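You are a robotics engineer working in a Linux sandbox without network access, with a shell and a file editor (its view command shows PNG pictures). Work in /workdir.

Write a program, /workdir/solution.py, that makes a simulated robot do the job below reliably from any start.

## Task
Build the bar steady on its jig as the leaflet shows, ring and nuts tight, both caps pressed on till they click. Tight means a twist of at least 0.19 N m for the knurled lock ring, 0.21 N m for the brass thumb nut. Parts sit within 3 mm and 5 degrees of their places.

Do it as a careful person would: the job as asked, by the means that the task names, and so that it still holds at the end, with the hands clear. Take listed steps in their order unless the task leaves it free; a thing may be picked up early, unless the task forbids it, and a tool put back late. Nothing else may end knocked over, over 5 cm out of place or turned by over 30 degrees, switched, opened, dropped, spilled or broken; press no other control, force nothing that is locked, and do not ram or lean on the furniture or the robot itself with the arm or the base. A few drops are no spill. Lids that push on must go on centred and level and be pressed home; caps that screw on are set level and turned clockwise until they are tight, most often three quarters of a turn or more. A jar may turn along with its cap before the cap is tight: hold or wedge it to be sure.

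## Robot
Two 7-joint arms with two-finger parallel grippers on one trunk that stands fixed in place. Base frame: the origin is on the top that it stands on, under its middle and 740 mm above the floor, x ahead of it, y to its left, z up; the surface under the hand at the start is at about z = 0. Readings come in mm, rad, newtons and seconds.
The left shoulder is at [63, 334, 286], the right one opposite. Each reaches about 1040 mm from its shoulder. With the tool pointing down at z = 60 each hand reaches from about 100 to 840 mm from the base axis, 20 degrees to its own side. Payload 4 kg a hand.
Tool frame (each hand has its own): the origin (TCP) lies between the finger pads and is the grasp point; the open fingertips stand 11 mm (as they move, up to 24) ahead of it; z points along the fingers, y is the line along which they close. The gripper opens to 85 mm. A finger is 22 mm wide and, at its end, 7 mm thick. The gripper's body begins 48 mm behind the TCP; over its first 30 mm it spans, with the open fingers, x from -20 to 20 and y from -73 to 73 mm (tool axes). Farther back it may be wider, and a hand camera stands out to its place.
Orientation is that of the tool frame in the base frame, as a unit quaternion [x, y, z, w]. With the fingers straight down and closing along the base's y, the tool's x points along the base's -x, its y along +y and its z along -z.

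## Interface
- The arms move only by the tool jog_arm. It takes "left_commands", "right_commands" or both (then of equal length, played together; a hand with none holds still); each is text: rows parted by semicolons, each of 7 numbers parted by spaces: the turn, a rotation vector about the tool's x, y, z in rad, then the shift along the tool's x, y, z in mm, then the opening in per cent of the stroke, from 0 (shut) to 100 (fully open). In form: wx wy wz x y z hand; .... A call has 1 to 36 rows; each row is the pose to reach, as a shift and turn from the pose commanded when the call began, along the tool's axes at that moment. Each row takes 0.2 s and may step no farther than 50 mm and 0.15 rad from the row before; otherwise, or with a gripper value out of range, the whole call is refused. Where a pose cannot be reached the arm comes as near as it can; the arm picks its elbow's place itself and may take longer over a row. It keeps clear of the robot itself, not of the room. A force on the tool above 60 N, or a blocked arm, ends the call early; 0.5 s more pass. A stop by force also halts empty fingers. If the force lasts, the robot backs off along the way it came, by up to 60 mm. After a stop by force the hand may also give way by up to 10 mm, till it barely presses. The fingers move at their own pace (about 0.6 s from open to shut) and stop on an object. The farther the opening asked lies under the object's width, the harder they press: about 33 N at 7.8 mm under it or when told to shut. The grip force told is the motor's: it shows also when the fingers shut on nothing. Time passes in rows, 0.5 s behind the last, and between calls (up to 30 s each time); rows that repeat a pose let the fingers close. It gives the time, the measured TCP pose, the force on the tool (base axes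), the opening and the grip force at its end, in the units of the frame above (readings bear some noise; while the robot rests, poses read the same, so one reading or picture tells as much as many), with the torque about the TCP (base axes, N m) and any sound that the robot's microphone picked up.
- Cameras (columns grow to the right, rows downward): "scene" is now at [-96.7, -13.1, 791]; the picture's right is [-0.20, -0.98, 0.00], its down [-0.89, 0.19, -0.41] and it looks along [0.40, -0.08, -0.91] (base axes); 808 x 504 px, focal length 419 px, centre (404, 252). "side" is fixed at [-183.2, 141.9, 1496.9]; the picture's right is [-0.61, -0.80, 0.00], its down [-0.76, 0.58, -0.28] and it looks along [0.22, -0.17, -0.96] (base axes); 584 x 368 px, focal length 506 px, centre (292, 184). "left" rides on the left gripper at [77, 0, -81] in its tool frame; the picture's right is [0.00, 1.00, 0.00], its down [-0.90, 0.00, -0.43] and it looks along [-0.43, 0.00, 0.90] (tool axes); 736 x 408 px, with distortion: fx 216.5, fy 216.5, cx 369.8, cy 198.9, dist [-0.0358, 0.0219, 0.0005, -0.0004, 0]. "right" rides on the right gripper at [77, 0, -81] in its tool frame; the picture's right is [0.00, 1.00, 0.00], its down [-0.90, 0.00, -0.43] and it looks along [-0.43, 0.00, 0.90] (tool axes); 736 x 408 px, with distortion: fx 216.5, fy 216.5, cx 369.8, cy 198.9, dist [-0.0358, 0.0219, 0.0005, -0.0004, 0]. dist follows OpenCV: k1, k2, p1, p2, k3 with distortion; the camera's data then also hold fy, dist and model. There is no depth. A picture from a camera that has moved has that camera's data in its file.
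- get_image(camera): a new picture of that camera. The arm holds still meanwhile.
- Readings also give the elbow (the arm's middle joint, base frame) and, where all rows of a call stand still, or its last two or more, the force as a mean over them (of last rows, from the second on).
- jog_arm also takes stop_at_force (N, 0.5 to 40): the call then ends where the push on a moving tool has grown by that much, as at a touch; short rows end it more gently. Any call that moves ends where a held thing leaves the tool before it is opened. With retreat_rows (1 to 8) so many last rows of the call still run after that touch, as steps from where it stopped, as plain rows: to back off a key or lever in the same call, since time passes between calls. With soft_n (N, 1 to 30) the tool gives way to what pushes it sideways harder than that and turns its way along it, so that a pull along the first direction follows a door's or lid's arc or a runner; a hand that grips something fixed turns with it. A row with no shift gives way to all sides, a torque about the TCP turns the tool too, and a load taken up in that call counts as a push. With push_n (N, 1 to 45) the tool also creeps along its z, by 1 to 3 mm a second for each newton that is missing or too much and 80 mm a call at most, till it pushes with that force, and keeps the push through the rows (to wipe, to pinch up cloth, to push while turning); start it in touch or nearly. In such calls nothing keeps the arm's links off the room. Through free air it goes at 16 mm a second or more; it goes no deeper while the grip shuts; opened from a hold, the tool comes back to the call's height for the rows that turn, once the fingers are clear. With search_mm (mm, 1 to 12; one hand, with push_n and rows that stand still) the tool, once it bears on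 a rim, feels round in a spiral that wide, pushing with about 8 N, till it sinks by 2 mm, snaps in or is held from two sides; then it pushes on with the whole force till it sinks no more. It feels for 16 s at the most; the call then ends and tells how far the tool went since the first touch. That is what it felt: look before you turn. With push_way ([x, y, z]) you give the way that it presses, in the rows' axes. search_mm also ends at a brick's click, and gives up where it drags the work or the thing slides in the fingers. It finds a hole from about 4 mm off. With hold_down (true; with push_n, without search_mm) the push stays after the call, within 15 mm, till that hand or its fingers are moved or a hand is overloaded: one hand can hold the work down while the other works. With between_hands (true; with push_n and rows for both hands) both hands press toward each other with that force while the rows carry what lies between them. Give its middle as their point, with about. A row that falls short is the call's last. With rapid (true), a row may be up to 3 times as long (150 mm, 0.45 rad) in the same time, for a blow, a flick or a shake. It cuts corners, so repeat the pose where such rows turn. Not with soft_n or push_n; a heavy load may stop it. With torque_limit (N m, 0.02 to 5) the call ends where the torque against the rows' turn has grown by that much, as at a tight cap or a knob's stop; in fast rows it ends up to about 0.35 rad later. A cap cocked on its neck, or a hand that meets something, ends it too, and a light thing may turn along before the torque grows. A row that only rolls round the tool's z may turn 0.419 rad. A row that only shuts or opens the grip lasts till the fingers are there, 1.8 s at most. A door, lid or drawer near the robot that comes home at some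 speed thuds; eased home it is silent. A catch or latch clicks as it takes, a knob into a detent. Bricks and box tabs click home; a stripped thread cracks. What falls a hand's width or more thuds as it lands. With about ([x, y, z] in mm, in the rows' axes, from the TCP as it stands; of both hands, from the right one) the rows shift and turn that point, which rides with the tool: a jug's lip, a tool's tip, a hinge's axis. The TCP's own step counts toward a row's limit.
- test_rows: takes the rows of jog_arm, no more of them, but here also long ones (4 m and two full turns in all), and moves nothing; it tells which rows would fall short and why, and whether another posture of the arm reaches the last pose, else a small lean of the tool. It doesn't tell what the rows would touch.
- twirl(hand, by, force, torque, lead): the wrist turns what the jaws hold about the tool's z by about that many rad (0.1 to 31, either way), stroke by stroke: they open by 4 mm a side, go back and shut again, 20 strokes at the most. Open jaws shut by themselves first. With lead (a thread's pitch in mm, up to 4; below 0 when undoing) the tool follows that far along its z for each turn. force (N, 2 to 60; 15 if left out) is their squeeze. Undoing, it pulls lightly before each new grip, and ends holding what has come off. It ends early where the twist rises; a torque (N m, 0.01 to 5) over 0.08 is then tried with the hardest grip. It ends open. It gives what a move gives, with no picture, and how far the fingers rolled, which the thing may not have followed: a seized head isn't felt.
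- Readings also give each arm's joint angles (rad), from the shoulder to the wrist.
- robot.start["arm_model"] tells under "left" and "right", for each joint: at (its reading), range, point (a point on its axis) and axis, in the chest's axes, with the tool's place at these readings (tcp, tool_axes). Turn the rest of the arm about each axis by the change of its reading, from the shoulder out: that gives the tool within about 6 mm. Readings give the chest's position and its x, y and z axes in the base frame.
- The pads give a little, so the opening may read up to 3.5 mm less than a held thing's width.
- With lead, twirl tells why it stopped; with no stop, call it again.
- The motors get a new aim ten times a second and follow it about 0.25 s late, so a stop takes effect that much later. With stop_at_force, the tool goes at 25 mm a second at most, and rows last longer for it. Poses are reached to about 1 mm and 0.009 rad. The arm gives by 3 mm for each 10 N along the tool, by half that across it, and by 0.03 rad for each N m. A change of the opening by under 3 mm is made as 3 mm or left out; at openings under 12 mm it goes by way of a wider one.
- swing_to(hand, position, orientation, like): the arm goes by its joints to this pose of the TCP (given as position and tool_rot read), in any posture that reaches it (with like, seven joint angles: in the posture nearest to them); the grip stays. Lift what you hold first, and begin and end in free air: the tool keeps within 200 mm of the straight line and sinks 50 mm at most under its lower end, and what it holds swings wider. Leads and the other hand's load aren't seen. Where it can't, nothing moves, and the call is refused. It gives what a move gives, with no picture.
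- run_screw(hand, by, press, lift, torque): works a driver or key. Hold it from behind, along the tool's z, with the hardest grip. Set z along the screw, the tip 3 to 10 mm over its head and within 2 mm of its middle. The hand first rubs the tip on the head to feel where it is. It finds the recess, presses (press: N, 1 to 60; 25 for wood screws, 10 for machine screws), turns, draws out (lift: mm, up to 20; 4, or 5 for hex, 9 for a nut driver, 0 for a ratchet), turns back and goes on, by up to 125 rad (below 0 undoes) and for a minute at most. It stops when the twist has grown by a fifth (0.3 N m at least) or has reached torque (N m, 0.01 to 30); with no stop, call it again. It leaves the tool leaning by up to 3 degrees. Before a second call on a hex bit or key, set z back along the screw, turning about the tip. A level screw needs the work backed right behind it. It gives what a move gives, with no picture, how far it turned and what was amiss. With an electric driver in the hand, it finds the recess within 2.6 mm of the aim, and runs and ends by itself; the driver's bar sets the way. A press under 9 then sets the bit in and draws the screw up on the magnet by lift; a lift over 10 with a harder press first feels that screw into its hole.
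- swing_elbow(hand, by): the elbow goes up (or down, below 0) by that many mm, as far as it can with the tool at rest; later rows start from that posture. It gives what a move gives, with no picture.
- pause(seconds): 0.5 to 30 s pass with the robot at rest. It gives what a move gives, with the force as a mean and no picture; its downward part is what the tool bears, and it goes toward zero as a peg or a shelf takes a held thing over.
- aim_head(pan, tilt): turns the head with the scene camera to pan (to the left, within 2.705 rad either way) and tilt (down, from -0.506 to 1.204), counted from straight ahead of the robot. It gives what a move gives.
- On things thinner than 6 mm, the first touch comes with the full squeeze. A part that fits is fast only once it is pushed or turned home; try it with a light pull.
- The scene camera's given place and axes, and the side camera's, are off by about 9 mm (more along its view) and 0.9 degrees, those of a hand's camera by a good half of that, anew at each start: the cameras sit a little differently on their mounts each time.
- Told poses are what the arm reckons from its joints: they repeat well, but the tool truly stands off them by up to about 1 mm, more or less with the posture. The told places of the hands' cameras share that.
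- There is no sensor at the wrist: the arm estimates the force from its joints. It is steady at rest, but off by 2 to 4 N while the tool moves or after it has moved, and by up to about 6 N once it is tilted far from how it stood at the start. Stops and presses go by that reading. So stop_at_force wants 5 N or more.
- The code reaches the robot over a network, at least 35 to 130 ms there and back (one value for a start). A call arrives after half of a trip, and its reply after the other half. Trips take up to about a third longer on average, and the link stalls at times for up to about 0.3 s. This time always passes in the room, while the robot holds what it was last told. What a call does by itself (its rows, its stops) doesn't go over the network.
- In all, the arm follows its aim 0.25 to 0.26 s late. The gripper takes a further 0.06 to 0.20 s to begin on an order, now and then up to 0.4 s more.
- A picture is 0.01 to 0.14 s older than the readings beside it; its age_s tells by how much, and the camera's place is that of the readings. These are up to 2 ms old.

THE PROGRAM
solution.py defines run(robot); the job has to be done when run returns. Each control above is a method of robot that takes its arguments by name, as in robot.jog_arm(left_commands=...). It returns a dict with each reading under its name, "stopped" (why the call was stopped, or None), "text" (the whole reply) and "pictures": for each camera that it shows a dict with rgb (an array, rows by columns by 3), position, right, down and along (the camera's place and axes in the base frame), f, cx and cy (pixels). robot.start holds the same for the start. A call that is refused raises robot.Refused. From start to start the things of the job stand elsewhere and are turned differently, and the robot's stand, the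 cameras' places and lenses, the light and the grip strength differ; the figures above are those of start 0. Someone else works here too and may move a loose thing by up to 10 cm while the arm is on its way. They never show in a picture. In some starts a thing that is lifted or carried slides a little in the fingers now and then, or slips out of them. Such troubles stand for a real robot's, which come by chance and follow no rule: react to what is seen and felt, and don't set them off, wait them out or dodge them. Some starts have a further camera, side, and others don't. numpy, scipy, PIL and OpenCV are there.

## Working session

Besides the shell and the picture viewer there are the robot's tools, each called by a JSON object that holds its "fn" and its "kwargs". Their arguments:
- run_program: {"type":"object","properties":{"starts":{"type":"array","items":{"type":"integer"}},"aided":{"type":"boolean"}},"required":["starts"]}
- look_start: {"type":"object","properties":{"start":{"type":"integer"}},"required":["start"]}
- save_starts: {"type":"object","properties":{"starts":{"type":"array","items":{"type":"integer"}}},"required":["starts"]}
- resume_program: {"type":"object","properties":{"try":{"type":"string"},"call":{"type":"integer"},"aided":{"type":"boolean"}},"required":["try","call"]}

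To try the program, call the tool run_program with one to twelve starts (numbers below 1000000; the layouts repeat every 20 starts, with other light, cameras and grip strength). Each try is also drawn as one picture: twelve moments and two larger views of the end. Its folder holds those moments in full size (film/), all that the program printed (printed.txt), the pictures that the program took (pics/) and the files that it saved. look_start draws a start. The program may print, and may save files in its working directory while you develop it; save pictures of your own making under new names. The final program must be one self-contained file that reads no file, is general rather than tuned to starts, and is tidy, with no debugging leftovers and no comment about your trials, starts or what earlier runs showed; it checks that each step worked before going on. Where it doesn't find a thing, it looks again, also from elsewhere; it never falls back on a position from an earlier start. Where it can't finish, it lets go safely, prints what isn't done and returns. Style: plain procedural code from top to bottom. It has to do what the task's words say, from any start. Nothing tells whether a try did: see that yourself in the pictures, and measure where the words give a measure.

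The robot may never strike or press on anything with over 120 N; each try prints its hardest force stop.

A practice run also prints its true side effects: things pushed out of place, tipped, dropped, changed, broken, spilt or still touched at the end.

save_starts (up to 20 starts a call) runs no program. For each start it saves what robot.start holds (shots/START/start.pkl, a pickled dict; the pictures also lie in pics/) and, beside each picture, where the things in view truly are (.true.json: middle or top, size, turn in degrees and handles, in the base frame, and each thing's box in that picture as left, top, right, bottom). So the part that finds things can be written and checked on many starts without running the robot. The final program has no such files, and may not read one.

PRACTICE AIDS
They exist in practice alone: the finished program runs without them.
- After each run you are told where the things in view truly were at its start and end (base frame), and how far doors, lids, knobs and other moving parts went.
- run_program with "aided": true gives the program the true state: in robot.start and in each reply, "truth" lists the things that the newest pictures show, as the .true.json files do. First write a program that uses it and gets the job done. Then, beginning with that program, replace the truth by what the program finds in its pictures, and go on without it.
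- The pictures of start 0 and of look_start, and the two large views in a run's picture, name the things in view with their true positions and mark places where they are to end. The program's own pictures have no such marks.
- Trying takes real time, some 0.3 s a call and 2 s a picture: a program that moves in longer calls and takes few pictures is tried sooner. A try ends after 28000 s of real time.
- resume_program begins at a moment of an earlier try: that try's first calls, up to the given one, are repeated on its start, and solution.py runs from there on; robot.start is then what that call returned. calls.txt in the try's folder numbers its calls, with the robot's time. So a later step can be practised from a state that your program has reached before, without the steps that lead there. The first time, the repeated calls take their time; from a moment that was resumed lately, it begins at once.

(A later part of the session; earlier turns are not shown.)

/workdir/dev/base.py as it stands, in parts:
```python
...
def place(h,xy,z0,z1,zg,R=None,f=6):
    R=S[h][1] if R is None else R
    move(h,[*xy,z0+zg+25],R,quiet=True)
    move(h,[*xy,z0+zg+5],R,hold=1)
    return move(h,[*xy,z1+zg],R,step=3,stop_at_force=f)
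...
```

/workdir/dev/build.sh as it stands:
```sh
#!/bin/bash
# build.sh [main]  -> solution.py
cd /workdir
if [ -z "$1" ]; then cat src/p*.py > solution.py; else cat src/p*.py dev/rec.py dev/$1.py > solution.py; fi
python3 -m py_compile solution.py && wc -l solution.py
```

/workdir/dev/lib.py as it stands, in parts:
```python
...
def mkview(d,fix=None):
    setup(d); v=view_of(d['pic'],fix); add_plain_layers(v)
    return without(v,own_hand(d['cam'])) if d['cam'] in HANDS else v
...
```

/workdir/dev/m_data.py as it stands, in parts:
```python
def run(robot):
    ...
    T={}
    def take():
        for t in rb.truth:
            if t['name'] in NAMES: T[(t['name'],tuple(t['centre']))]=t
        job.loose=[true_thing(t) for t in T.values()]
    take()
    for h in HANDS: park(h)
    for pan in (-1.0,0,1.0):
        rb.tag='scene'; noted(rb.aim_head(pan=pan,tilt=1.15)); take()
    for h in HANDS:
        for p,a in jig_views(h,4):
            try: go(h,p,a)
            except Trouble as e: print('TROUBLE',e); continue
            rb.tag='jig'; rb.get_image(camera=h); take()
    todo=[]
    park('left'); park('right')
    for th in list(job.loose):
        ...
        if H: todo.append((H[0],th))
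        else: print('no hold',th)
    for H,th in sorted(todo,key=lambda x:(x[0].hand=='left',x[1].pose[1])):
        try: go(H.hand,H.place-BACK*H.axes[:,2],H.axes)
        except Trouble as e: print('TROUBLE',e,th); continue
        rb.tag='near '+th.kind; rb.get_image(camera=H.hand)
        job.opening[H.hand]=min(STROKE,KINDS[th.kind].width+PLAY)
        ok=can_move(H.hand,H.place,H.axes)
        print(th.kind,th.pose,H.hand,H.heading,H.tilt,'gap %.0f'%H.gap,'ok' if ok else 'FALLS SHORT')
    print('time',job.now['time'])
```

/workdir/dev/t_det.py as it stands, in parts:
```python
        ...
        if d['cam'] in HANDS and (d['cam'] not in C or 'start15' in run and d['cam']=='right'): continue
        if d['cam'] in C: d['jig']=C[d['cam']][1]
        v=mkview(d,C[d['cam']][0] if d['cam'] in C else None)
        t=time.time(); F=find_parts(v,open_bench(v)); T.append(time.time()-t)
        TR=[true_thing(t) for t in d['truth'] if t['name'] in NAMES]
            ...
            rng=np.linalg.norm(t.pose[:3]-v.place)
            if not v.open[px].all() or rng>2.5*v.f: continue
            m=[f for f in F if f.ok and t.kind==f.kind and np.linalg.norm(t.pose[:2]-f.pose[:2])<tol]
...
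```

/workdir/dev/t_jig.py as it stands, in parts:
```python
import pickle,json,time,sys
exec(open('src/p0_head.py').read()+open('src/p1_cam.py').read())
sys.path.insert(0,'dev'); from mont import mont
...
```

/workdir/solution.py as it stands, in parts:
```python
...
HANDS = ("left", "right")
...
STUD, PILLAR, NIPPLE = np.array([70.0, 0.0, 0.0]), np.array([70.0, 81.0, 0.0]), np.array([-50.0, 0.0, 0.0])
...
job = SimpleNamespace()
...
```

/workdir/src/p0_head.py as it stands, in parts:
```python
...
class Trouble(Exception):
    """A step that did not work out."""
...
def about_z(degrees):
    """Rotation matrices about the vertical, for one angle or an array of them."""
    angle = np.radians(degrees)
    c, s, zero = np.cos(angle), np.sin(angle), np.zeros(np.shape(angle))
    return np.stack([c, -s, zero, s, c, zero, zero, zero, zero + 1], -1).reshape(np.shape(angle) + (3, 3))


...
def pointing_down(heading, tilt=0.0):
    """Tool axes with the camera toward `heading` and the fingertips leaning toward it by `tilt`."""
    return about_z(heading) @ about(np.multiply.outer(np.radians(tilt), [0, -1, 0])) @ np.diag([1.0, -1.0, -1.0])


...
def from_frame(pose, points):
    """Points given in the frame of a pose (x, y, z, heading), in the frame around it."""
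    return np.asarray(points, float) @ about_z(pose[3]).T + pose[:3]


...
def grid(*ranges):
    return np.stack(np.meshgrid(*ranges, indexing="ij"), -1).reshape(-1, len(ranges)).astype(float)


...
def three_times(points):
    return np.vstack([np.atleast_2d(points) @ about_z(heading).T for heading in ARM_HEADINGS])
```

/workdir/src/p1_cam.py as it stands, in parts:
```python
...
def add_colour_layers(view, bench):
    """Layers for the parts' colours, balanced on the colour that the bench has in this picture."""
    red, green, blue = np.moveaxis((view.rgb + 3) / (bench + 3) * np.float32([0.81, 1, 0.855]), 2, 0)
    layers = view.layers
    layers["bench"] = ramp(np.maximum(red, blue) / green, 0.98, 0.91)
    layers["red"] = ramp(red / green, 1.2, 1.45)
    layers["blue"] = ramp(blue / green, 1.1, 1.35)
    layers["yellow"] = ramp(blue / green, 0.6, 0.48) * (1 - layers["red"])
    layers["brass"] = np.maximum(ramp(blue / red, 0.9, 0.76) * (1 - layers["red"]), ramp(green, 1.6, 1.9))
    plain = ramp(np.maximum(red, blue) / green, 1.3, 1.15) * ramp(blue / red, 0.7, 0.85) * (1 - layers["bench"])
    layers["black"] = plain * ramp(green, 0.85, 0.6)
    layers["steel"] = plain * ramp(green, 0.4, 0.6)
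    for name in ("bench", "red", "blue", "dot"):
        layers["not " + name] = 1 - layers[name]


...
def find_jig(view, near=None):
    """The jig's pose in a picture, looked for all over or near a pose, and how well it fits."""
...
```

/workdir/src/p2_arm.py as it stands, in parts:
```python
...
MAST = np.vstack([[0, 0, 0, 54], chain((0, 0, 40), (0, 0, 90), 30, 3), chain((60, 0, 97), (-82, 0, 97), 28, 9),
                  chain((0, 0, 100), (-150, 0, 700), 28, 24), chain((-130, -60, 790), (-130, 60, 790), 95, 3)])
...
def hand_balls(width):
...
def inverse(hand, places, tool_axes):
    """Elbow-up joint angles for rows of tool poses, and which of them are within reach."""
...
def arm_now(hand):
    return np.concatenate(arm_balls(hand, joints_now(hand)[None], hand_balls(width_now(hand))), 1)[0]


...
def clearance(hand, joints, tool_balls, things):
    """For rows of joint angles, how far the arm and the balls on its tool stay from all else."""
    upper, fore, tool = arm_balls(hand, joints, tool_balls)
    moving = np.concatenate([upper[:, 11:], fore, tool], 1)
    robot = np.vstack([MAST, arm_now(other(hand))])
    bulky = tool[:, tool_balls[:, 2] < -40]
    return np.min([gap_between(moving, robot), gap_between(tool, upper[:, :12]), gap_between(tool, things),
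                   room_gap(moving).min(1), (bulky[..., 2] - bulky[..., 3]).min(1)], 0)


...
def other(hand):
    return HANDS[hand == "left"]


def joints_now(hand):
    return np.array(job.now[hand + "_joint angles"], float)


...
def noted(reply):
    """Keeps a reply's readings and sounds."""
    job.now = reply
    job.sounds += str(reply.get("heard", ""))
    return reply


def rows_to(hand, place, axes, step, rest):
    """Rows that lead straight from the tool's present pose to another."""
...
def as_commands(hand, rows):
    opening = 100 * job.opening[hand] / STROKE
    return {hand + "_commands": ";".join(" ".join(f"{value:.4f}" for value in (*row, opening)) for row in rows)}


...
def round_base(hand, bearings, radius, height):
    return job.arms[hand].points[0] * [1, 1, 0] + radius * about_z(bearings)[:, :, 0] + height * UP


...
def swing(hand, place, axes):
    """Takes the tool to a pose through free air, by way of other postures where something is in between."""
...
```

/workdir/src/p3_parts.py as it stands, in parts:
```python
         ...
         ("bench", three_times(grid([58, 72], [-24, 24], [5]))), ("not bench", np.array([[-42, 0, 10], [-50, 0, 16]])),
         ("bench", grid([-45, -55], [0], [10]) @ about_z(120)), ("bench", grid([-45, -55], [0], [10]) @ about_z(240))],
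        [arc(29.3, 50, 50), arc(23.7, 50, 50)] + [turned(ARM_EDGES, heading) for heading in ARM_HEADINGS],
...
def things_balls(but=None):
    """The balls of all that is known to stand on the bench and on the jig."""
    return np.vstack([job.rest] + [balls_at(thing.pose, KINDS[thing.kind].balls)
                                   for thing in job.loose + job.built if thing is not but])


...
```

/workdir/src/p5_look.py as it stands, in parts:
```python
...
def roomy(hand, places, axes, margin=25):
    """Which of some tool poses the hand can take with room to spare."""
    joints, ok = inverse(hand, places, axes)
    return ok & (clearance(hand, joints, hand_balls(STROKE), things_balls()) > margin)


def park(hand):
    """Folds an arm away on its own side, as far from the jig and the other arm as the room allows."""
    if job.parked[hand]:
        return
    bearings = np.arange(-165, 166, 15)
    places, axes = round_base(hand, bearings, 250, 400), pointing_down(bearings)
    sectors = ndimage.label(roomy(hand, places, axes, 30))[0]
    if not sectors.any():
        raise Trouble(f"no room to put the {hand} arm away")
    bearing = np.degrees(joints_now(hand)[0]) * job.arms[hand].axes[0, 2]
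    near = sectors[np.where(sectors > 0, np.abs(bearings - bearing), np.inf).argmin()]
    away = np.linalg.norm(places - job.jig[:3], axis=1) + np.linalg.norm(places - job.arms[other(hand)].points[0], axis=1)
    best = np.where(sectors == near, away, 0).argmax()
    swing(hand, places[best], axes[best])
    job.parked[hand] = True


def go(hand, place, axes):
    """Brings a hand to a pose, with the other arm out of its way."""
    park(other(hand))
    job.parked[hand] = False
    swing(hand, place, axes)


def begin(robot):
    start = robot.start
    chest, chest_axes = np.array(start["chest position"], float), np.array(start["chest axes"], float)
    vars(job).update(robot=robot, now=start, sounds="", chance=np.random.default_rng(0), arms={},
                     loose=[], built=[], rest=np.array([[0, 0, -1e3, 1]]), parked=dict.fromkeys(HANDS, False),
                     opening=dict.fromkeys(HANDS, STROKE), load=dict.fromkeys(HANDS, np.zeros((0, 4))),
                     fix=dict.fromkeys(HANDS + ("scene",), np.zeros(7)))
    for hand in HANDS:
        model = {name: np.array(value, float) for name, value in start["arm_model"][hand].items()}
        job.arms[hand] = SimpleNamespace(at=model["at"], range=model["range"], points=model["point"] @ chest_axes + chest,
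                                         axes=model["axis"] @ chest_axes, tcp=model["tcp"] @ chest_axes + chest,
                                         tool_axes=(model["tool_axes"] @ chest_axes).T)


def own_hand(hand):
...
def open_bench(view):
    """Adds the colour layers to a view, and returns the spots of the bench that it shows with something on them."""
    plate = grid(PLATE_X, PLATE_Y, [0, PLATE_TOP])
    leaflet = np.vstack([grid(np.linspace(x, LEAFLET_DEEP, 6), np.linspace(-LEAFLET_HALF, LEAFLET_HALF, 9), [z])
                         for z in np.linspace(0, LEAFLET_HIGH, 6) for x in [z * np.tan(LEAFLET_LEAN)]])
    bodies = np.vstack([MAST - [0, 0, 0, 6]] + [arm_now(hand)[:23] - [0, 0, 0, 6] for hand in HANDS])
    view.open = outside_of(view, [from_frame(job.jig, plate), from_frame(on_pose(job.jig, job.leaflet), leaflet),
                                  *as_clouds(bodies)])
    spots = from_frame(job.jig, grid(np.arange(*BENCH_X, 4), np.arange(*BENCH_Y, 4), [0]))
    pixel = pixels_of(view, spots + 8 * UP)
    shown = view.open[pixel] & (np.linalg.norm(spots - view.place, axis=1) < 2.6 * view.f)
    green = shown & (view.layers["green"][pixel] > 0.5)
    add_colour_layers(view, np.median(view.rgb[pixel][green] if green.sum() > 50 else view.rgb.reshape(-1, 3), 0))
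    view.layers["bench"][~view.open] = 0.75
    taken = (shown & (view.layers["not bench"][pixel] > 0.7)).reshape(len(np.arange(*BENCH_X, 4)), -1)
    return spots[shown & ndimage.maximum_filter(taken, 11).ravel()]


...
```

View /workdir/tmp/a.png

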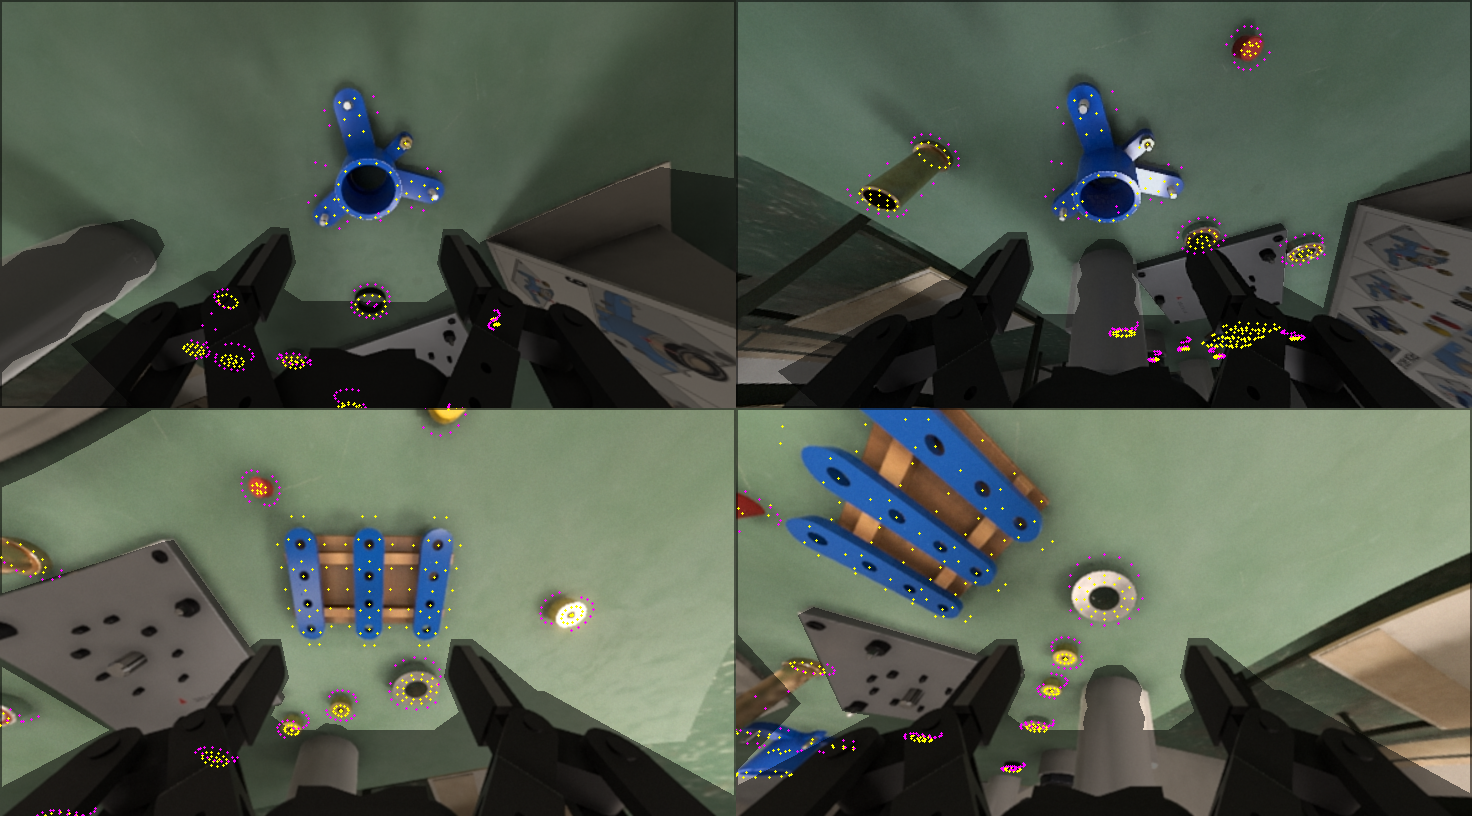

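```bash
cd /workdir && python3 - <<'EOF'
p=open('src/p3_parts.py').read()
p=p.replace('''         ("bench", grid([-45, -55], [0], [10]) @ about_z(120)), ("bench", grid([-45, -55], [0], [10]) @ about_z(240))],''','''         ("bench", three_times(grid([-45, -55], [0], [10]))[2:]), ("nipple", grid([-50], [0], [14, 20]))],''')
open('src/p3_parts.py','w').write(p)
p=open('src/p1_cam.py').read()
p=p.replace('''    for name in ("bench", "red"''','''    layers["nipple"] = 0.6 + 0.4 * cv2.dilate(layers["brass"], np.ones((5, 5)))
    for name in ("bench", "red"''')
open('src/p1_cam.py','w').write(p)
p=open('src/p5_look.py').read()
p=p.replace('''    shown = view.open[pixel] & (np.linalg.norm(spots - view.place, axis=1) < 2.6 * view.f)
''','''    shown = view.open[pixel] & (np.linalg.norm(spots - view.place, axis=1) < min(2.7 * view.f, 1.6 * view.place[2]))
''')
p=p.replace('''    view.layers["bench"][~view.open] = 0.75
''','''    view.layers["bench"][~view.open] = 0.75
    view.layers["steel"][~view.open] = 0.2
''')
a=p.index('def park('); b=p.index('def go(')
p=p[:a]+'''def parking_place(hand):
    """A folded pose on an arm's own side, as far from the jig and the other arm as the room allows."""
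    bearings = np.arange(-165, 166, 15)
    places, axes = round_base(hand, bearings, 250, 400), pointing_down(bearings)
    sectors = ndimage.label(roomy(hand, places, axes, 30))[0]
    if not sectors.any():
        raise Trouble(f"there is no room to put the {hand} arm away")
    bearing = np.degrees(joints_now(hand)[0]) * job.arms[hand].axes[0, 2]
    near = sectors[np.where(sectors > 0, np.abs(bearings - bearing), np.inf).argmin()]
    away = np.linalg.norm(places - job.jig[:3], axis=1) + np.linalg.norm(places - job.arms[other(hand)].points[0], axis=1)
    best = np.where(sectors == near, away, 0).argmax()
    return places[best], axes[best]


def park(hand):
    if not job.parked[hand]:
        job.parking[hand] = job.parking.get(hand) or parking_place(hand)
        swing(hand, *job.parking[hand])
        job.parked[hand], job.idle[hand] = True, arm_now(hand)


'''+p[b:]
p=p.replace('''                                         tool_axes=(model["tool_axes"] @ chest_axes).T)
''','''                                         tool_axes=(model["tool_axes"] @ chest_axes).T)
    job.parking, job.idle = {}, {hand: arm_now(hand) for hand in HANDS}
''')
open('src/p5_look.py','w').write(p)
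p=open('src/p2_arm.py').read()
p=p.replace("robot = np.vstack([MAST, arm_now(other(hand))])","robot = np.vstack([MAST, job.idle[other(hand)]])")
p=p.replace('how far the arm and the balls on its tool stay from all else."""','how far the arm and the balls on its tool stay from all else, the other arm being parked."""')
open('src/p2_arm.py','w').write(p)
p=open('dev/m_data.py').read()
p=p.replace("noted(rb.aim_head(pan=pan,tilt=1.15)); take()","noted(rb.aim_head(pan=pan,tilt=1.15)); rb.get_image(camera='scene'); take()")
p=p.replace("        print(th.kind,th.pose,H.hand,H.heading,H.tilt,'gap %.0f'%H.gap,'ok' if ok else 'FALLS SHORT')","        if not ok: print(th.kind,th.pose,H.hand,H.heading,H.tilt,'gap %.0f'%H.gap,'FALLS SHORT')")
p=p.replace("    print('time',job.now['time'])","""    if job.jig[1]>170:
        h='right'; go(h,from_frame(job.jig,[30,-60,200]),pointing_down(job.jig[3]))
        for nm,q in (('nut2',from_frame(job.jig,STUD@about_z(120).T)),('link2',from_frame(job.jig,(STUD+PILLAR)/2@about_z(120).T))):
            out=[]
            for hd in range(-150,120,30):
                a=pointing_down(job.jig[3]+hd); P=q+[0,0,55]
                j,ok=inverse(h,P[None],a[None]); g=clearance(h,j,hand_balls(40),things_balls())[0]
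                job.opening[h]=40
                r1=rows_to(h,P+[0,0,145],a,1000,0)[-1]; r2=rows_to(h,P,a,1000,0)[-1]
                t=rb.test_rows(**as_commands(h,[r1,r2]))['text']
                out.append('%d:%.0f:%s'%(hd,g,'ok' if 'fall short' not in t else t.split('short by')[-1][:8]))
            print(nm,out)""")
open('dev/m_data.py','w').write(p)
EOF
python3 dev/t_det.py runs/017_start* | tail -22; dev/build.sh m_data
```

```text
('bearing', 'far') 31 [0.   0.   0.   0.99 1.  ]
('bearing', 'near') 5 [0.99 0.99 1.   1.   1.  ]
('housing', 'far') 16 [0.   0.   0.   0.   0.95]
('housing', 'near') 4 [0.88 0.9  0.93 0.96 0.99]
('link', 'far') 65 [0. 0. 0. 1. 1.]
('link', 'near') 12 [1. 1. 1. 1. 1.]
('lock ring', 'far') 17 [0. 0. 0. 1. 1.]
('lock ring', 'near') 2 [1. 1. 1. 1. 1.]
('nut', 'far') 58 [0. 0. 0. 1. 1.]
('nut', 'near') 10 [1. 1. 1. 1. 1.]
('red cap', 'far') 24 [0. 0. 0. 1. 1.]
('red cap', 'near') 4 [1. 1. 1. 1. 1.]
('sleeve', 'far') 21 [0.   0.   0.   0.91 0.97]
('sleeve', 'near') 4 [0.87 0.9  0.95 0.98 1.  ]
('spacer', 'far') 12 [0.   0.   0.   0.99 1.  ]
('spacer', 'near') 3 [0.9  0.91 0.93 0.96 0.99]
('yellow cap', 'far') 9 [0.   0.   0.   0.99 1.  ]
('yellow cap', 'near') 4 [0.98 0.98 0.98 0.99 1.  ]
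time 0.12625518651075765 0.4210033416748047
297 99
887 solution.py
```

{"fn": "run_program", "kwargs": {"starts": [21,22,24,26,28,31,33,38], "aided": true}}

```text
start 21: the program ran to its end; ended at 180 s after 85 calls; force stops 0; side effects: none; picture: runs/018_start21/film.png
truly, at the start (base frame, mm): bronze sleeve middle [304.0, -269.0, 35.0], turned 126.0 degrees; blue steady housing middle [339.0, 231.0, 25.0], turned -10.0 degrees; ball bearing middle [179.0, 243.0, 6.0], turned 13.0 degrees; ball bearing middle [80.0, -68.0, 6.0], turned -121.0 degrees; black spacer ring middle [232.0, 87.0, 6.0], turned -48.0 degrees; short link middle [321.0, -340.0, 19.0], turned 4.0 degrees; short link middle [326.0, -397.0, 19.0], turned 4.0 degrees; short link middle [330.0, -453.0, 19.0], turned 4.0 degrees; knurled lock ring middle [169.0, -408.0, 9.0], turned 10.0 degrees; brass thumb nut middle [179.0, -601.0, 8.0], turned 59.0 degrees; brass thumb nut middle [98.0, -429.0, 8.0], turned 85.0 degrees; brass thumb nut middle [273.0, -541.0, 8.0], turned 40.0 degrees; yellow dust cap middle [72.0, -203.0, 10.0], turned 179.0 degrees; red grease cap middle [135.0, 77.0, 8.0], turned -97.0 degrees; leaflet middle [532.0, -103.0, 133.0], turned -88.0 degrees; wooden link rest middle [326.0, -397.0, 8.0], turned 4.0 degrees
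truly, at the end (base frame, mm): bronze sleeve middle [304.0, -269.0, 35.0], turned 126.0 degrees; blue steady housing middle [339.0, 231.0, 25.0], turned -10.0 degrees; ball bearing middle [179.0, 243.0, 6.0], turned 13.0 degrees; ball bearing middle [80.0, -68.0, 6.0], turned -121.0 degrees; black spacer ring middle [232.0, 87.0, 6.0], turned -48.0 degrees; short link middle [321.0, -340.0, 19.0], turned 4.0 degrees; short link middle [326.0, -397.0, 19.0], turned 4.0 degrees; short link middle [330.0, -453.0, 19.0], turned 4.0 degrees; knurled lock ring middle [169.0, -408.0, 9.0], turned 10.0 degrees; brass thumb nut middle [179.0, -601.0, 8.0], turned 59.0 degrees; brass thumb nut middle [98.0, -429.0, 8.0], turned 85.0 degrees; brass thumb nut middle [273.0, -541.0, 8.0], turned 40.0 degrees; yellow dust cap middle [72.0, -203.0, 10.0], turned 179.0 degrees; red grease cap middle [135.0, 77.0, 8.0], turned -97.0 degrees; wooden link rest middle [326.0, -397.0, 8.0], turned 4.0 degrees; leaflet middle [532.0, -103.0, 133.0], turned -88.0 degrees

start 22: the program ran to its end; ended at 172 s after 83 calls; force stops 0; side effects: none; picture: runs/018_start22/film.png
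truly, at the start (base frame, mm): bronze sleeve middle [239.0, 100.0, 35.0], turned -1.0 degrees; blue steady housing middle [476.0, 214.0, 25.0], turned -163.0 degrees; ball bearing middle [397.0, 60.0, 6.0], turned 144.0 degrees; ball bearing middle [272.0, 368.0, 6.0], turned 152.0 degrees; black spacer ring middle [151.0, 192.0, 6.0], turned -30.0 degrees; short link middle [338.0, -297.0, 19.0], turned -1.0 degrees; short link middle [337.0, -354.0, 19.0], turned -1.0 degrees; short link middle [335.0, -411.0, 19.0], turned -1.0 degrees; knurled lock ring middle [95.0, -72.0, 9.0], turned 179.0 degrees; brass thumb nut middle [395.0, -583.0, 8.0], turned 83.0 degrees; brass thumb nut middle [428.0, -271.0, 8.0], turned 127.0 degrees; brass thumb nut middle [95.0, -509.0, 8.0], turned 161.0 degrees; yellow dust cap middle [212.0, -398.0, 10.0], turned -17.0 degrees; red grease cap middle [138.0, 10.0, 8.0], turned -175.0 degrees; leaflet middle [577.0, -168.0, 133.0], turned -90.0 degrees; wooden link rest middle [337.0, -354.0, 8.0], turned -1.0 degrees
truly, at the end (base frame, mm): bronze sleeve middle [239.0, 100.0, 35.0], turned -1.0 degrees; blue steady housing middle [476.0, 214.0, 25.0], turned -163.0 degrees; ball bearing middle [397.0, 60.0, 6.0], turned 144.0 degrees; ball bearing middle [272.0, 368.0, 6.0], turned 152.0 degrees; black spacer ring middle [151.0, 192.0, 6.0], turned -30.0 degrees; short link middle [338.0, -297.0, 19.0], turned -1.0 degrees; short link middle [337.0, -354.0, 19.0], turned -1.0 degrees; short link middle [335.0, -411.0, 19.0], turned -1.0 degrees; knurled lock ring middle [95.0, -72.0, 9.0], turned 179.0 degrees; brass thumb nut middle [395.0, -583.0, 8.0], turned 83.0 degrees; brass thumb nut middle [428.0, -271.0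, 8.0], turned 127.0 degrees; brass thumb nut middle [95.0, -509.0, 8.0], turned 161.0 degrees; yellow dust cap middle [212.0, -398.0, 10.0], turned -17.0 degrees; red grease cap middle [138.0, 10.0, 8.0], turned -175.0 degrees; leaflet middle [577.0, -168.0, 133.0], turned -90.0 degrees

start 24: the program ran to its end; ended at 175 s after 80 calls; force stops 0; side effects: none; picture: runs/018_start24/film.png
truly, at the start (base frame, mm): bronze sleeve middle [190.0, 191.0, 35.0], turned 139.0 degrees; blue steady housing middle [324.0, 160.0, 25.0], turned -111.0 degrees; ball bearing middle [117.0, 35.0, 6.0], turned 141.0 degrees; ball bearing middle [27.0, 223.0, 6.0], turned 97.0 degrees; black spacer ring middle [108.0, 219.0, 6.0], turned 120.0 degrees; short link middle [317.0, -379.0, 19.0], turned 11.0 degrees; short link middle [328.0, -435.0, 19.0], turned 11.0 degrees; short link middle [339.0, -491.0, 19.0], turned 11.0 degrees; knurled lock ring middle [196.0, -380.0, 9.0], turned -157.0 degrees; brass thumb nut middle [41.0, -222.0, 8.0], turned -30.0 degrees; brass thumb nut middle [87.0, -424.0, 8.0], turned 10.0 degrees; brass thumb nut middle [389.0, -303.0, 8.0], turned 114.0 degrees; yellow dust cap middle [194.0, -599.0, 10.0], turned -104.0 degrees; red grease cap middle [240.0, 34.0, 8.0], turned 8.0 degrees; leaflet middle [557.0, -139.0, 133.0], turned -90.0 degrees; wooden link rest middle [328.0, -435.0, 8.0], turned 11.0 degrees
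truly, at the end (base frame, mm): bronze sleeve middle [190.0, 191.0, 35.0], turned 139.0 degrees; blue steady housing middle [324.0, 160.0, 25.0], turned -111.0 degrees; ball bearing middle [117.0, 35.0, 6.0], turned 141.0 degrees; ball bearing middle [27.0, 223.0, 6.0], turned 97.0 degrees; black spacer ring middle [108.0, 219.0, 6.0], turned 120.0 degrees; short link middle [317.0, -379.0, 19.0], turned 11.0 degrees; short link middle [328.0, -435.0, 19.0], turned 11.0 degrees; short link middle [339.0, -491.0, 19.0], turned 11.0 degrees; knurled lock ring middle [196.0, -380.0, 9.0], turned -157.0 degrees; brass thumb nut middle [41.0, -222.0, 8.0], turned -30.0 degrees; brass thumb nut middle [87.0, -424.0, 8.0], turned 10.0 degrees; brass thumb nut middle [389.0, -303.0, 8.0], turned 114.0 degrees; yellow dust cap middle [194.0, -599.0, 10.0], turned -104.0 degrees; red grease cap middle [240.0, 34.0, 8.0], turned 8.0 degrees; leaflet middle [557.0, -139.0, 133.0], turned -90.0 degrees

start 26: the program ran to its end; ended at 158 s after 83 calls; force stops 0; side effects: none; picture: runs/018_start26/film.png
truly, at the start (base frame, mm): bronze sleeve middle [423.0, 79.0, 35.0], turned -40.0 degrees; blue steady housing middle [445.0, 233.0, 25.0], turned 103.0 degrees; ball bearing middle [118.0, -45.0, 6.0], turned -109.0 degrees; ball bearing middle [105.0, 116.0, 6.0], turned 112.0 degrees; black spacer ring middle [311.0, 340.0, 6.0], turned -5.0 degrees; short link middle [308.0, -289.0, 19.0], turned 14.0 degrees; short link middle [322.0, -344.0, 19.0], turned 14.0 degrees; short link middle [336.0, -399.0, 19.0], turned 14.0 degrees; knurled lock ring middle [438.0, -515.0, 9.0], turned -56.0 degrees; brass thumb nut middle [158.0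, -130.0, 8.0], turned 41.0 degrees; brass thumb nut middle [439.0, -311.0, 8.0], turned 99.0 degrees; yellow dust cap middle [456.0, -410.0, 10.0], turned 164.0 degrees; red grease cap middle [220.0, 184.0, 8.0], turned -78.0 degrees; leaflet middle [600.0, -94.0, 133.0], turned -86.0 degrees; wooden link rest middle [322.0, -344.0, 8.0], turned 14.0 degrees; rusty tack plate middle [450.0, -980.0, 225.0], turned 0.0 degrees
truly, at the end (base frame, mm): bronze sleeve middle [423.0, 79.0, 35.0], turned -40.0 degrees; blue steady housing middle [445.0, 233.0, 25.0], turned 103.0 degrees; ball bearing middle [118.0, -45.0, 6.0], turned -109.0 degrees; ball bearing middle [105.0, 116.0, 6.0], turned 112.0 degrees; black spacer ring middle [311.0, 340.0, 6.0], turned -5.0 degrees; short link middle [308.0, -289.0, 19.0], turned 14.0 degrees; short link middle [322.0, -344.0, 19.0], turned 14.0 degrees; short link middle [336.0, -399.0, 19.0], turned 14.0 degrees; knurled lock ring middle [438.0, -515.0, 9.0], turned -56.0 degrees; brass thumb nut middle [158.0, -130.0, 8.0], turned 41.0 degrees; brass thumb nut middle [106.0, -403.0, 8.0], turned 173.0 degrees; brass thumb nut middle [439.0, -311.0, 8.0], turned 99.0 degrees; yellow dust cap middle [456.0, -410.0, 10.0], turned 164.0 degrees; red grease cap middle [220.0, 184.0, 8.0], turned -78.0 degrees; wooden link rest middle [322.0, -344.0, 8.0], turned 14.0 degrees; leaflet middle [600.0, -94.0, 133.0], turned -86.0 degrees

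start 28: the program ran to its end; ended at 167 s after 81 calls; force stops 0; side effects: none; picture: runs/018_start28/film.png
truly, at the start (base frame, mm): bronze sleeve middle [108.0, -237.0, 35.0], turned -22.0 degrees; blue steady housing middle [156.0, -9.0, 25.0], turned -92.0 degrees; ball bearing middle [270.0, 171.0, 6.0], turned 103.0 degrees; ball bearing middle [396.0, -38.0, 6.0], turned 96.0 degrees; black spacer ring middle [112.0, 191.0, 6.0], turned -86.0 degrees; short link middle [409.0, -365.0, 19.0], turned -5.0 degrees; short link middle [404.0, -422.0, 19.0], turned -5.0 degrees; short link middle [398.0, -479.0, 19.0], turned -5.0 degrees; knurled lock ring middle [183.0, -586.0, 9.0], turned 163.0 degrees; brass thumb nut middle [37.0, -238.0, 8.0], turned 153.0 degrees; brass thumb nut middle [131.0, -399.0, 8.0], turned 175.0 degrees; brass thumb nut middle [273.0, -359.0, 8.0], turned 154.0 degrees; yellow dust cap middle [368.0, -585.0, 10.0], turned 159.0 degrees; red grease cap middle [256.0, 63.0, 8.0], turned 138.0 degrees; wooden link rest middle [404.0, -422.0, 8.0], turned -5.0 degrees; leaflet middle [606.0, -208.0, 133.0], turned -86.0 degrees
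truly, at the end (base frame, mm): bronze sleeve middle [108.0, -237.0, 35.0], turned -22.0 degrees; blue steady housing middle [156.0, -9.0, 25.0], turned -92.0 degrees; ball bearing middle [270.0, 171.0, 6.0], turned 103.0 degrees; ball bearing middle [396.0, -38.0, 6.0], turned 96.0 degrees; black spacer ring middle [112.0, 191.0, 6.0], turned -86.0 degrees; short link middle [409.0, -365.0, 19.0], turned -5.0 degrees; short link middle [404.0, -422.0, 19.0], turned -5.0 degrees; short link middle [398.0, -479.0, 19.0], turned -5.0 degrees; knurled lock ring middle [183.0, -586.0, 9.0], turned 163.0 degrees; brass thumb nut middle [37.0, -238.0, 8.0], turned 153.0 degrees; brass thumb nut middle [131.0, -399.0, 8.0], turned 175.0 degrees; brass thumb nut middle [273.0, -359.0, 8.0], turned 154.0 degrees; yellow dust cap middle [368.0, -585.0, 10.0], turned 159.0 degrees; red grease cap middle [256.0, 63.0, 8.0], turned 138.0 degrees; wooden link rest middle [404.0, -422.0, 8.0], turned -5.0 degrees
nut [ 131. -399.    0.  175.] left 205.0 30.0 gap 17 FALLS SHORT

start 31: the program ran to its end; ended at 160 s after 81 calls; force stops 0; side effects: none; picture: runs/018_start31/film.png
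truly, at the start (base frame, mm): bronze sleeve middle [101.0, -146.0, 35.0], turned -139.0 degrees; blue steady housing middle [331.0, 230.0, 25.0], turned -6.0 degrees; ball bearing middle [117.0, -75.0, 6.0], turned 154.0 degrees; ball bearing middle [117.0, 101.0, 6.0], turned -64.0 degrees; black spacer ring middle [278.0, -10.0, 6.0], turned 103.0 degrees; short link middle [258.0, -381.0, 19.0], turned -9.0 degrees; short link middle [249.0, -437.0, 19.0], turned -9.0 degrees; short link middle [240.0, -494.0, 19.0], turned -9.0 degrees; knurled lock ring middle [123.0, -419.0, 9.0], turned 104.0 degrees; brass thumb nut middle [428.0, -373.0, 8.0], turned -149.0 degrees; brass thumb nut middle [345.0, -537.0, 8.0], turned -43.0 degrees; brass thumb nut middle [256.0, -597.0, 8.0], turned -157.0 degrees; yellow dust cap middle [304.0, -727.0, 10.0], turned 99.0 degrees; red grease cap middle [439.0, -227.0, 8.0], turned -21.0 degrees; wooden link rest middle [249.0, -437.0, 8.0], turned -9.0 degrees; leaflet middle [599.0, -296.0, 133.0], turned -83.0 degrees
truly, at the end (base frame, mm): bronze sleeve middle [101.0, -146.0, 35.0], turned -139.0 degrees; blue steady housing middle [331.0, 230.0, 25.0], turned -6.0 degrees; ball bearing middle [117.0, -75.0, 6.0], turned 154.0 degrees; ball bearing middle [117.0, 101.0, 6.0], turned -64.0 degrees; black spacer ring middle [278.0, -10.0, 6.0], turned 103.0 degrees; short link middle [258.0, -381.0, 19.0], turned -9.0 degrees; short link middle [249.0, -437.0, 19.0], turned -9.0 degrees; short link middle [240.0, -494.0, 19.0], turned -9.0 degrees; knurled lock ring middle [123.0, -419.0, 9.0], turned 104.0 degrees; brass thumb nut middle [428.0, -373.0, 8.0], turned -149.0 degrees; brass thumb nut middle [345.0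, -537.0, 8.0], turned -43.0 degrees; brass thumb nut middle [256.0, -597.0, 8.0], turned -157.0 degrees; yellow dust cap middle [304.0, -727.0, 10.0], turned 99.0 degrees; red grease cap middle [439.0, -227.0, 8.0], turned -21.0 degrees

start 33: the program ran to its end; ended at 150 s after 74 calls; force stops 0; side effects: none; picture: runs/018_start33/film.png
truly, at the start (base frame, mm): bronze sleeve middle [379.0, 504.0, 35.0], turned 100.0 degrees; blue steady housing middle [482.0, 290.0, 25.0], turned -34.0 degrees; ball bearing middle [316.0, 416.0, 6.0], turned 145.0 degrees; ball bearing middle [217.0, 323.0, 6.0], turned -42.0 degrees; black spacer ring middle [627.0, 517.0, 6.0], turned 110.0 degrees; short link middle [114.0, -65.0, 19.0], turned -48.0 degrees; short link middle [72.0, -104.0, 19.0], turned -48.0 degrees; short link middle [29.0, -142.0, 19.0], turned -48.0 degrees; knurled lock ring middle [-98.0, 152.0, 9.0], turned -168.0 degrees; brass thumb nut middle [191.0, -3.0, 8.0], turned -46.0 degrees; brass thumb nut middle [267.0, -133.0, 8.0], turned 81.0 degrees; brass thumb nut middle [10.0, 135.0, 8.0], turned 147.0 degrees; yellow dust cap middle [63.0, 192.0, 10.0], turned 112.0 degrees; red grease cap middle [114.0, 236.0, 8.0], turned 165.0 degrees; leaflet middle [551.0, -26.0, 133.0], turned -134.0 degrees; wooden link rest middle [72.0, -104.0, 8.0], turned -48.0 degrees
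truly, at the end (base frame, mm): bronze sleeve middle [379.0, 504.0, 35.0], turned 100.0 degrees; blue steady housing middle [482.0, 290.0, 25.0], turned -34.0 degrees; ball bearing middle [316.0, 416.0, 6.0], turned 145.0 degrees; ball bearing middle [217.0, 323.0, 6.0], turned -42.0 degrees; black spacer ring middle [627.0, 517.0, 6.0], turned 110.0 degrees; short link middle [114.0, -65.0, 19.0], turned -48.0 degrees; short link middle [72.0, -104.0, 19.0], turned -48.0 degrees; short link middle [29.0, -142.0, 19.0], turned -48.0 degrees; knurled lock ring middle [-98.0, 152.0, 9.0], turned -168.0 degrees; brass thumb nut middle [191.0, -3.0, 8.0], turned -46.0 degrees; brass thumb nut middle [267.0, -133.0, 8.0], turned 81.0 degrees; brass thumb nut middle [10.0, 135.0, 8.0], turned 147.0 degrees; yellow dust cap middle [63.0, 192.0, 10.0], turned 112.0 degrees; red grease cap middle [114.0, 236.0, 8.0], turned 165.0 degrees

start 38: the program ran to its end; ended at 191 s after 110 calls; force stops 0; side effects: none; picture: runs/018_start38/film.png
truly, at the start (base frame, mm): bronze sleeve middle [-4.0, 585.0, 35.0], turned 27.0 degrees; blue steady housing middle [129.0, 489.0, 25.0], turned 108.0 degrees; ball bearing middle [333.0, 246.0, 6.0], turned 59.0 degrees; ball bearing middle [207.0, 345.0, 6.0], turned 82.0 degrees; black spacer ring middle [139.0, 686.0, 6.0], turned -98.0 degrees; short link middle [248.0, -2.0, 19.0], turned -34.0 degrees; short link middle [216.0, -49.0, 19.0], turned -34.0 degrees; short link middle [184.0, -97.0, 19.0], turned -34.0 degrees; knurled lock ring middle [-16.0, 91.0, 9.0], turned -97.0 degrees; brass thumb nut middle [148.0, -219.0, 8.0], turned 156.0 degrees; brass thumb nut middle [-25.0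, -164.0, 8.0], turned -24.0 degrees; brass thumb nut middle [339.0, -138.0, 8.0], turned -153.0 degrees; yellow dust cap middle [83.0, -84.0, 10.0], turned -53.0 degrees; red grease cap middle [277.0, 542.0, 8.0], turned 56.0 degrees; leaflet middle [490.0, 113.0, 133.0], turned -87.0 degrees; wooden link rest middle [216.0, -49.0, 8.0], turned -34.0 degrees
truly, at the end (base frame, mm): bronze sleeve middle [-4.0, 585.0, 35.0], turned 27.0 degrees; blue steady housing middle [129.0, 489.0, 25.0], turned 108.0 degrees; ball bearing middle [333.0, 246.0, 6.0], turned 59.0 degrees; ball bearing middle [207.0, 345.0, 6.0], turned 82.0 degrees; black spacer ring middle [139.0, 686.0, 6.0], turned -98.0 degrees; short link middle [248.0, -2.0, 19.0], turned -34.0 degrees; short link middle [216.0, -49.0, 19.0], turned -34.0 degrees; short link middle [184.0, -97.0, 19.0], turned -34.0 degrees; knurled lock ring middle [-16.0, 91.0, 9.0], turned -97.0 degrees; brass thumb nut middle [148.0, -219.0, 8.0], turned 156.0 degrees; brass thumb nut middle [-25.0, -164.0, 8.0], turned -24.0 degrees; brass thumb nut middle [339.0, -138.0, 8.0], turned -153.0 degrees; yellow dust cap middle [83.0, -84.0, 10.0], turned -53.0 degrees; red grease cap middle [277.0, 542.0, 8.0], turned 56.0 degrees; leaflet middle [490.0, 113.0, 133.0], turned -87.0 degrees; wooden link rest middle [216.0, -49.0, 8.0], turned -34.0 degrees
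truly, parts that move: top tool cabinet drawer slides from 0 (shut) to 375 (open) mm: 0 at the start, 0 to 0 on the way, 0 at the end; second tool cabinet drawer slides from 0 (shut) to 375 (open) mm: 0 at the start, 0 to 0 on the way, 0 at the end
nut2 ['-150:19: 20.0 mm', '-120:19:ok', '-90:19:ok', '-60:19:ok', '-30:19:ok', '0:19:ok', '30:19:ok', '60:19:ok', '90:19:ok']
link2 ['-150:12: 24.0 mm', '-120:12:ok', '-90:12:ok', '-60:12:ok', '-30:12:ok', '0:12:ok', '30:12:ok', '60:12:ok', '90:-1: 121.0 m']
```

```bash
cd /workdir && sed -i 's/rng>2.5\*v.f/rng>min(2.6*v.f,1.55*v.place[2])/' dev/t_det.py && python3 - <<'EOF'
p=open('/workdir/dev/t_det.py').read()
p=p.replace("        if d['cam'] in C: d['jig']=C[d['cam']][1]\n","        if d['cam'] in C: d['jig']=C[d['cam']][1]\n        else: d['jig']=find_jig(mkview(d),d['jig'])[0] if d['cam']=='scene' else d['jig']\n")
open('/workdir/dev/t_det.py','w').write(p)
EOF
python3 dev/t_det.py runs/018_start* runs/017_start{0,5}
```

```text
('bearing', 'far') 47 [0.98 0.99 1.   1.   1.  ]
('bearing', 'near') 19 [0.98 1.   1.   1.   1.  ]
('housing', 'far') 18 [0.   0.56 0.87 0.93 0.96]
('housing', 'near') 10 [0.88 0.92 0.95 1.   1.  ]
('link', 'far') 131 [0.   0.96 1.   1.   1.  ]
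('link', 'near') 47 [0.92 0.99 1.   1.   1.  ]
('lock ring', 'far') 32 [0.95 1.   1.   1.   1.  ]
('lock ring', 'near') 9 [0.89 0.98 1.   1.   1.  ]
('nut', 'far') 110 [0.75 1.   1.   1.   1.  ]
('nut', 'near') 28 [1. 1. 1. 1. 1.]
('red cap', 'far') 51 [0.99 1.   1.   1.   1.  ]
('red cap', 'near') 10 [1. 1. 1. 1. 1.]
('sleeve', 'far') 38 [0.   0.86 0.94 0.95 0.99]
('sleeve', 'near') 10 [0.87 0.95 0.97 0.98 0.99]
('spacer', 'far') 24 [0.93 0.94 0.98 0.99 1.  ]
('spacer', 'near') 10 [0.89 0.9  0.96 0.99 1.  ]
('yellow cap', 'far') 30 [0.93 0.98 0.98 1.   1.  ]
('yellow cap', 'near') 10 [0.97 0.98 0.98 0.99 1.  ]
time 0.1227445436305687 0.4268631935119629
1024 5
```

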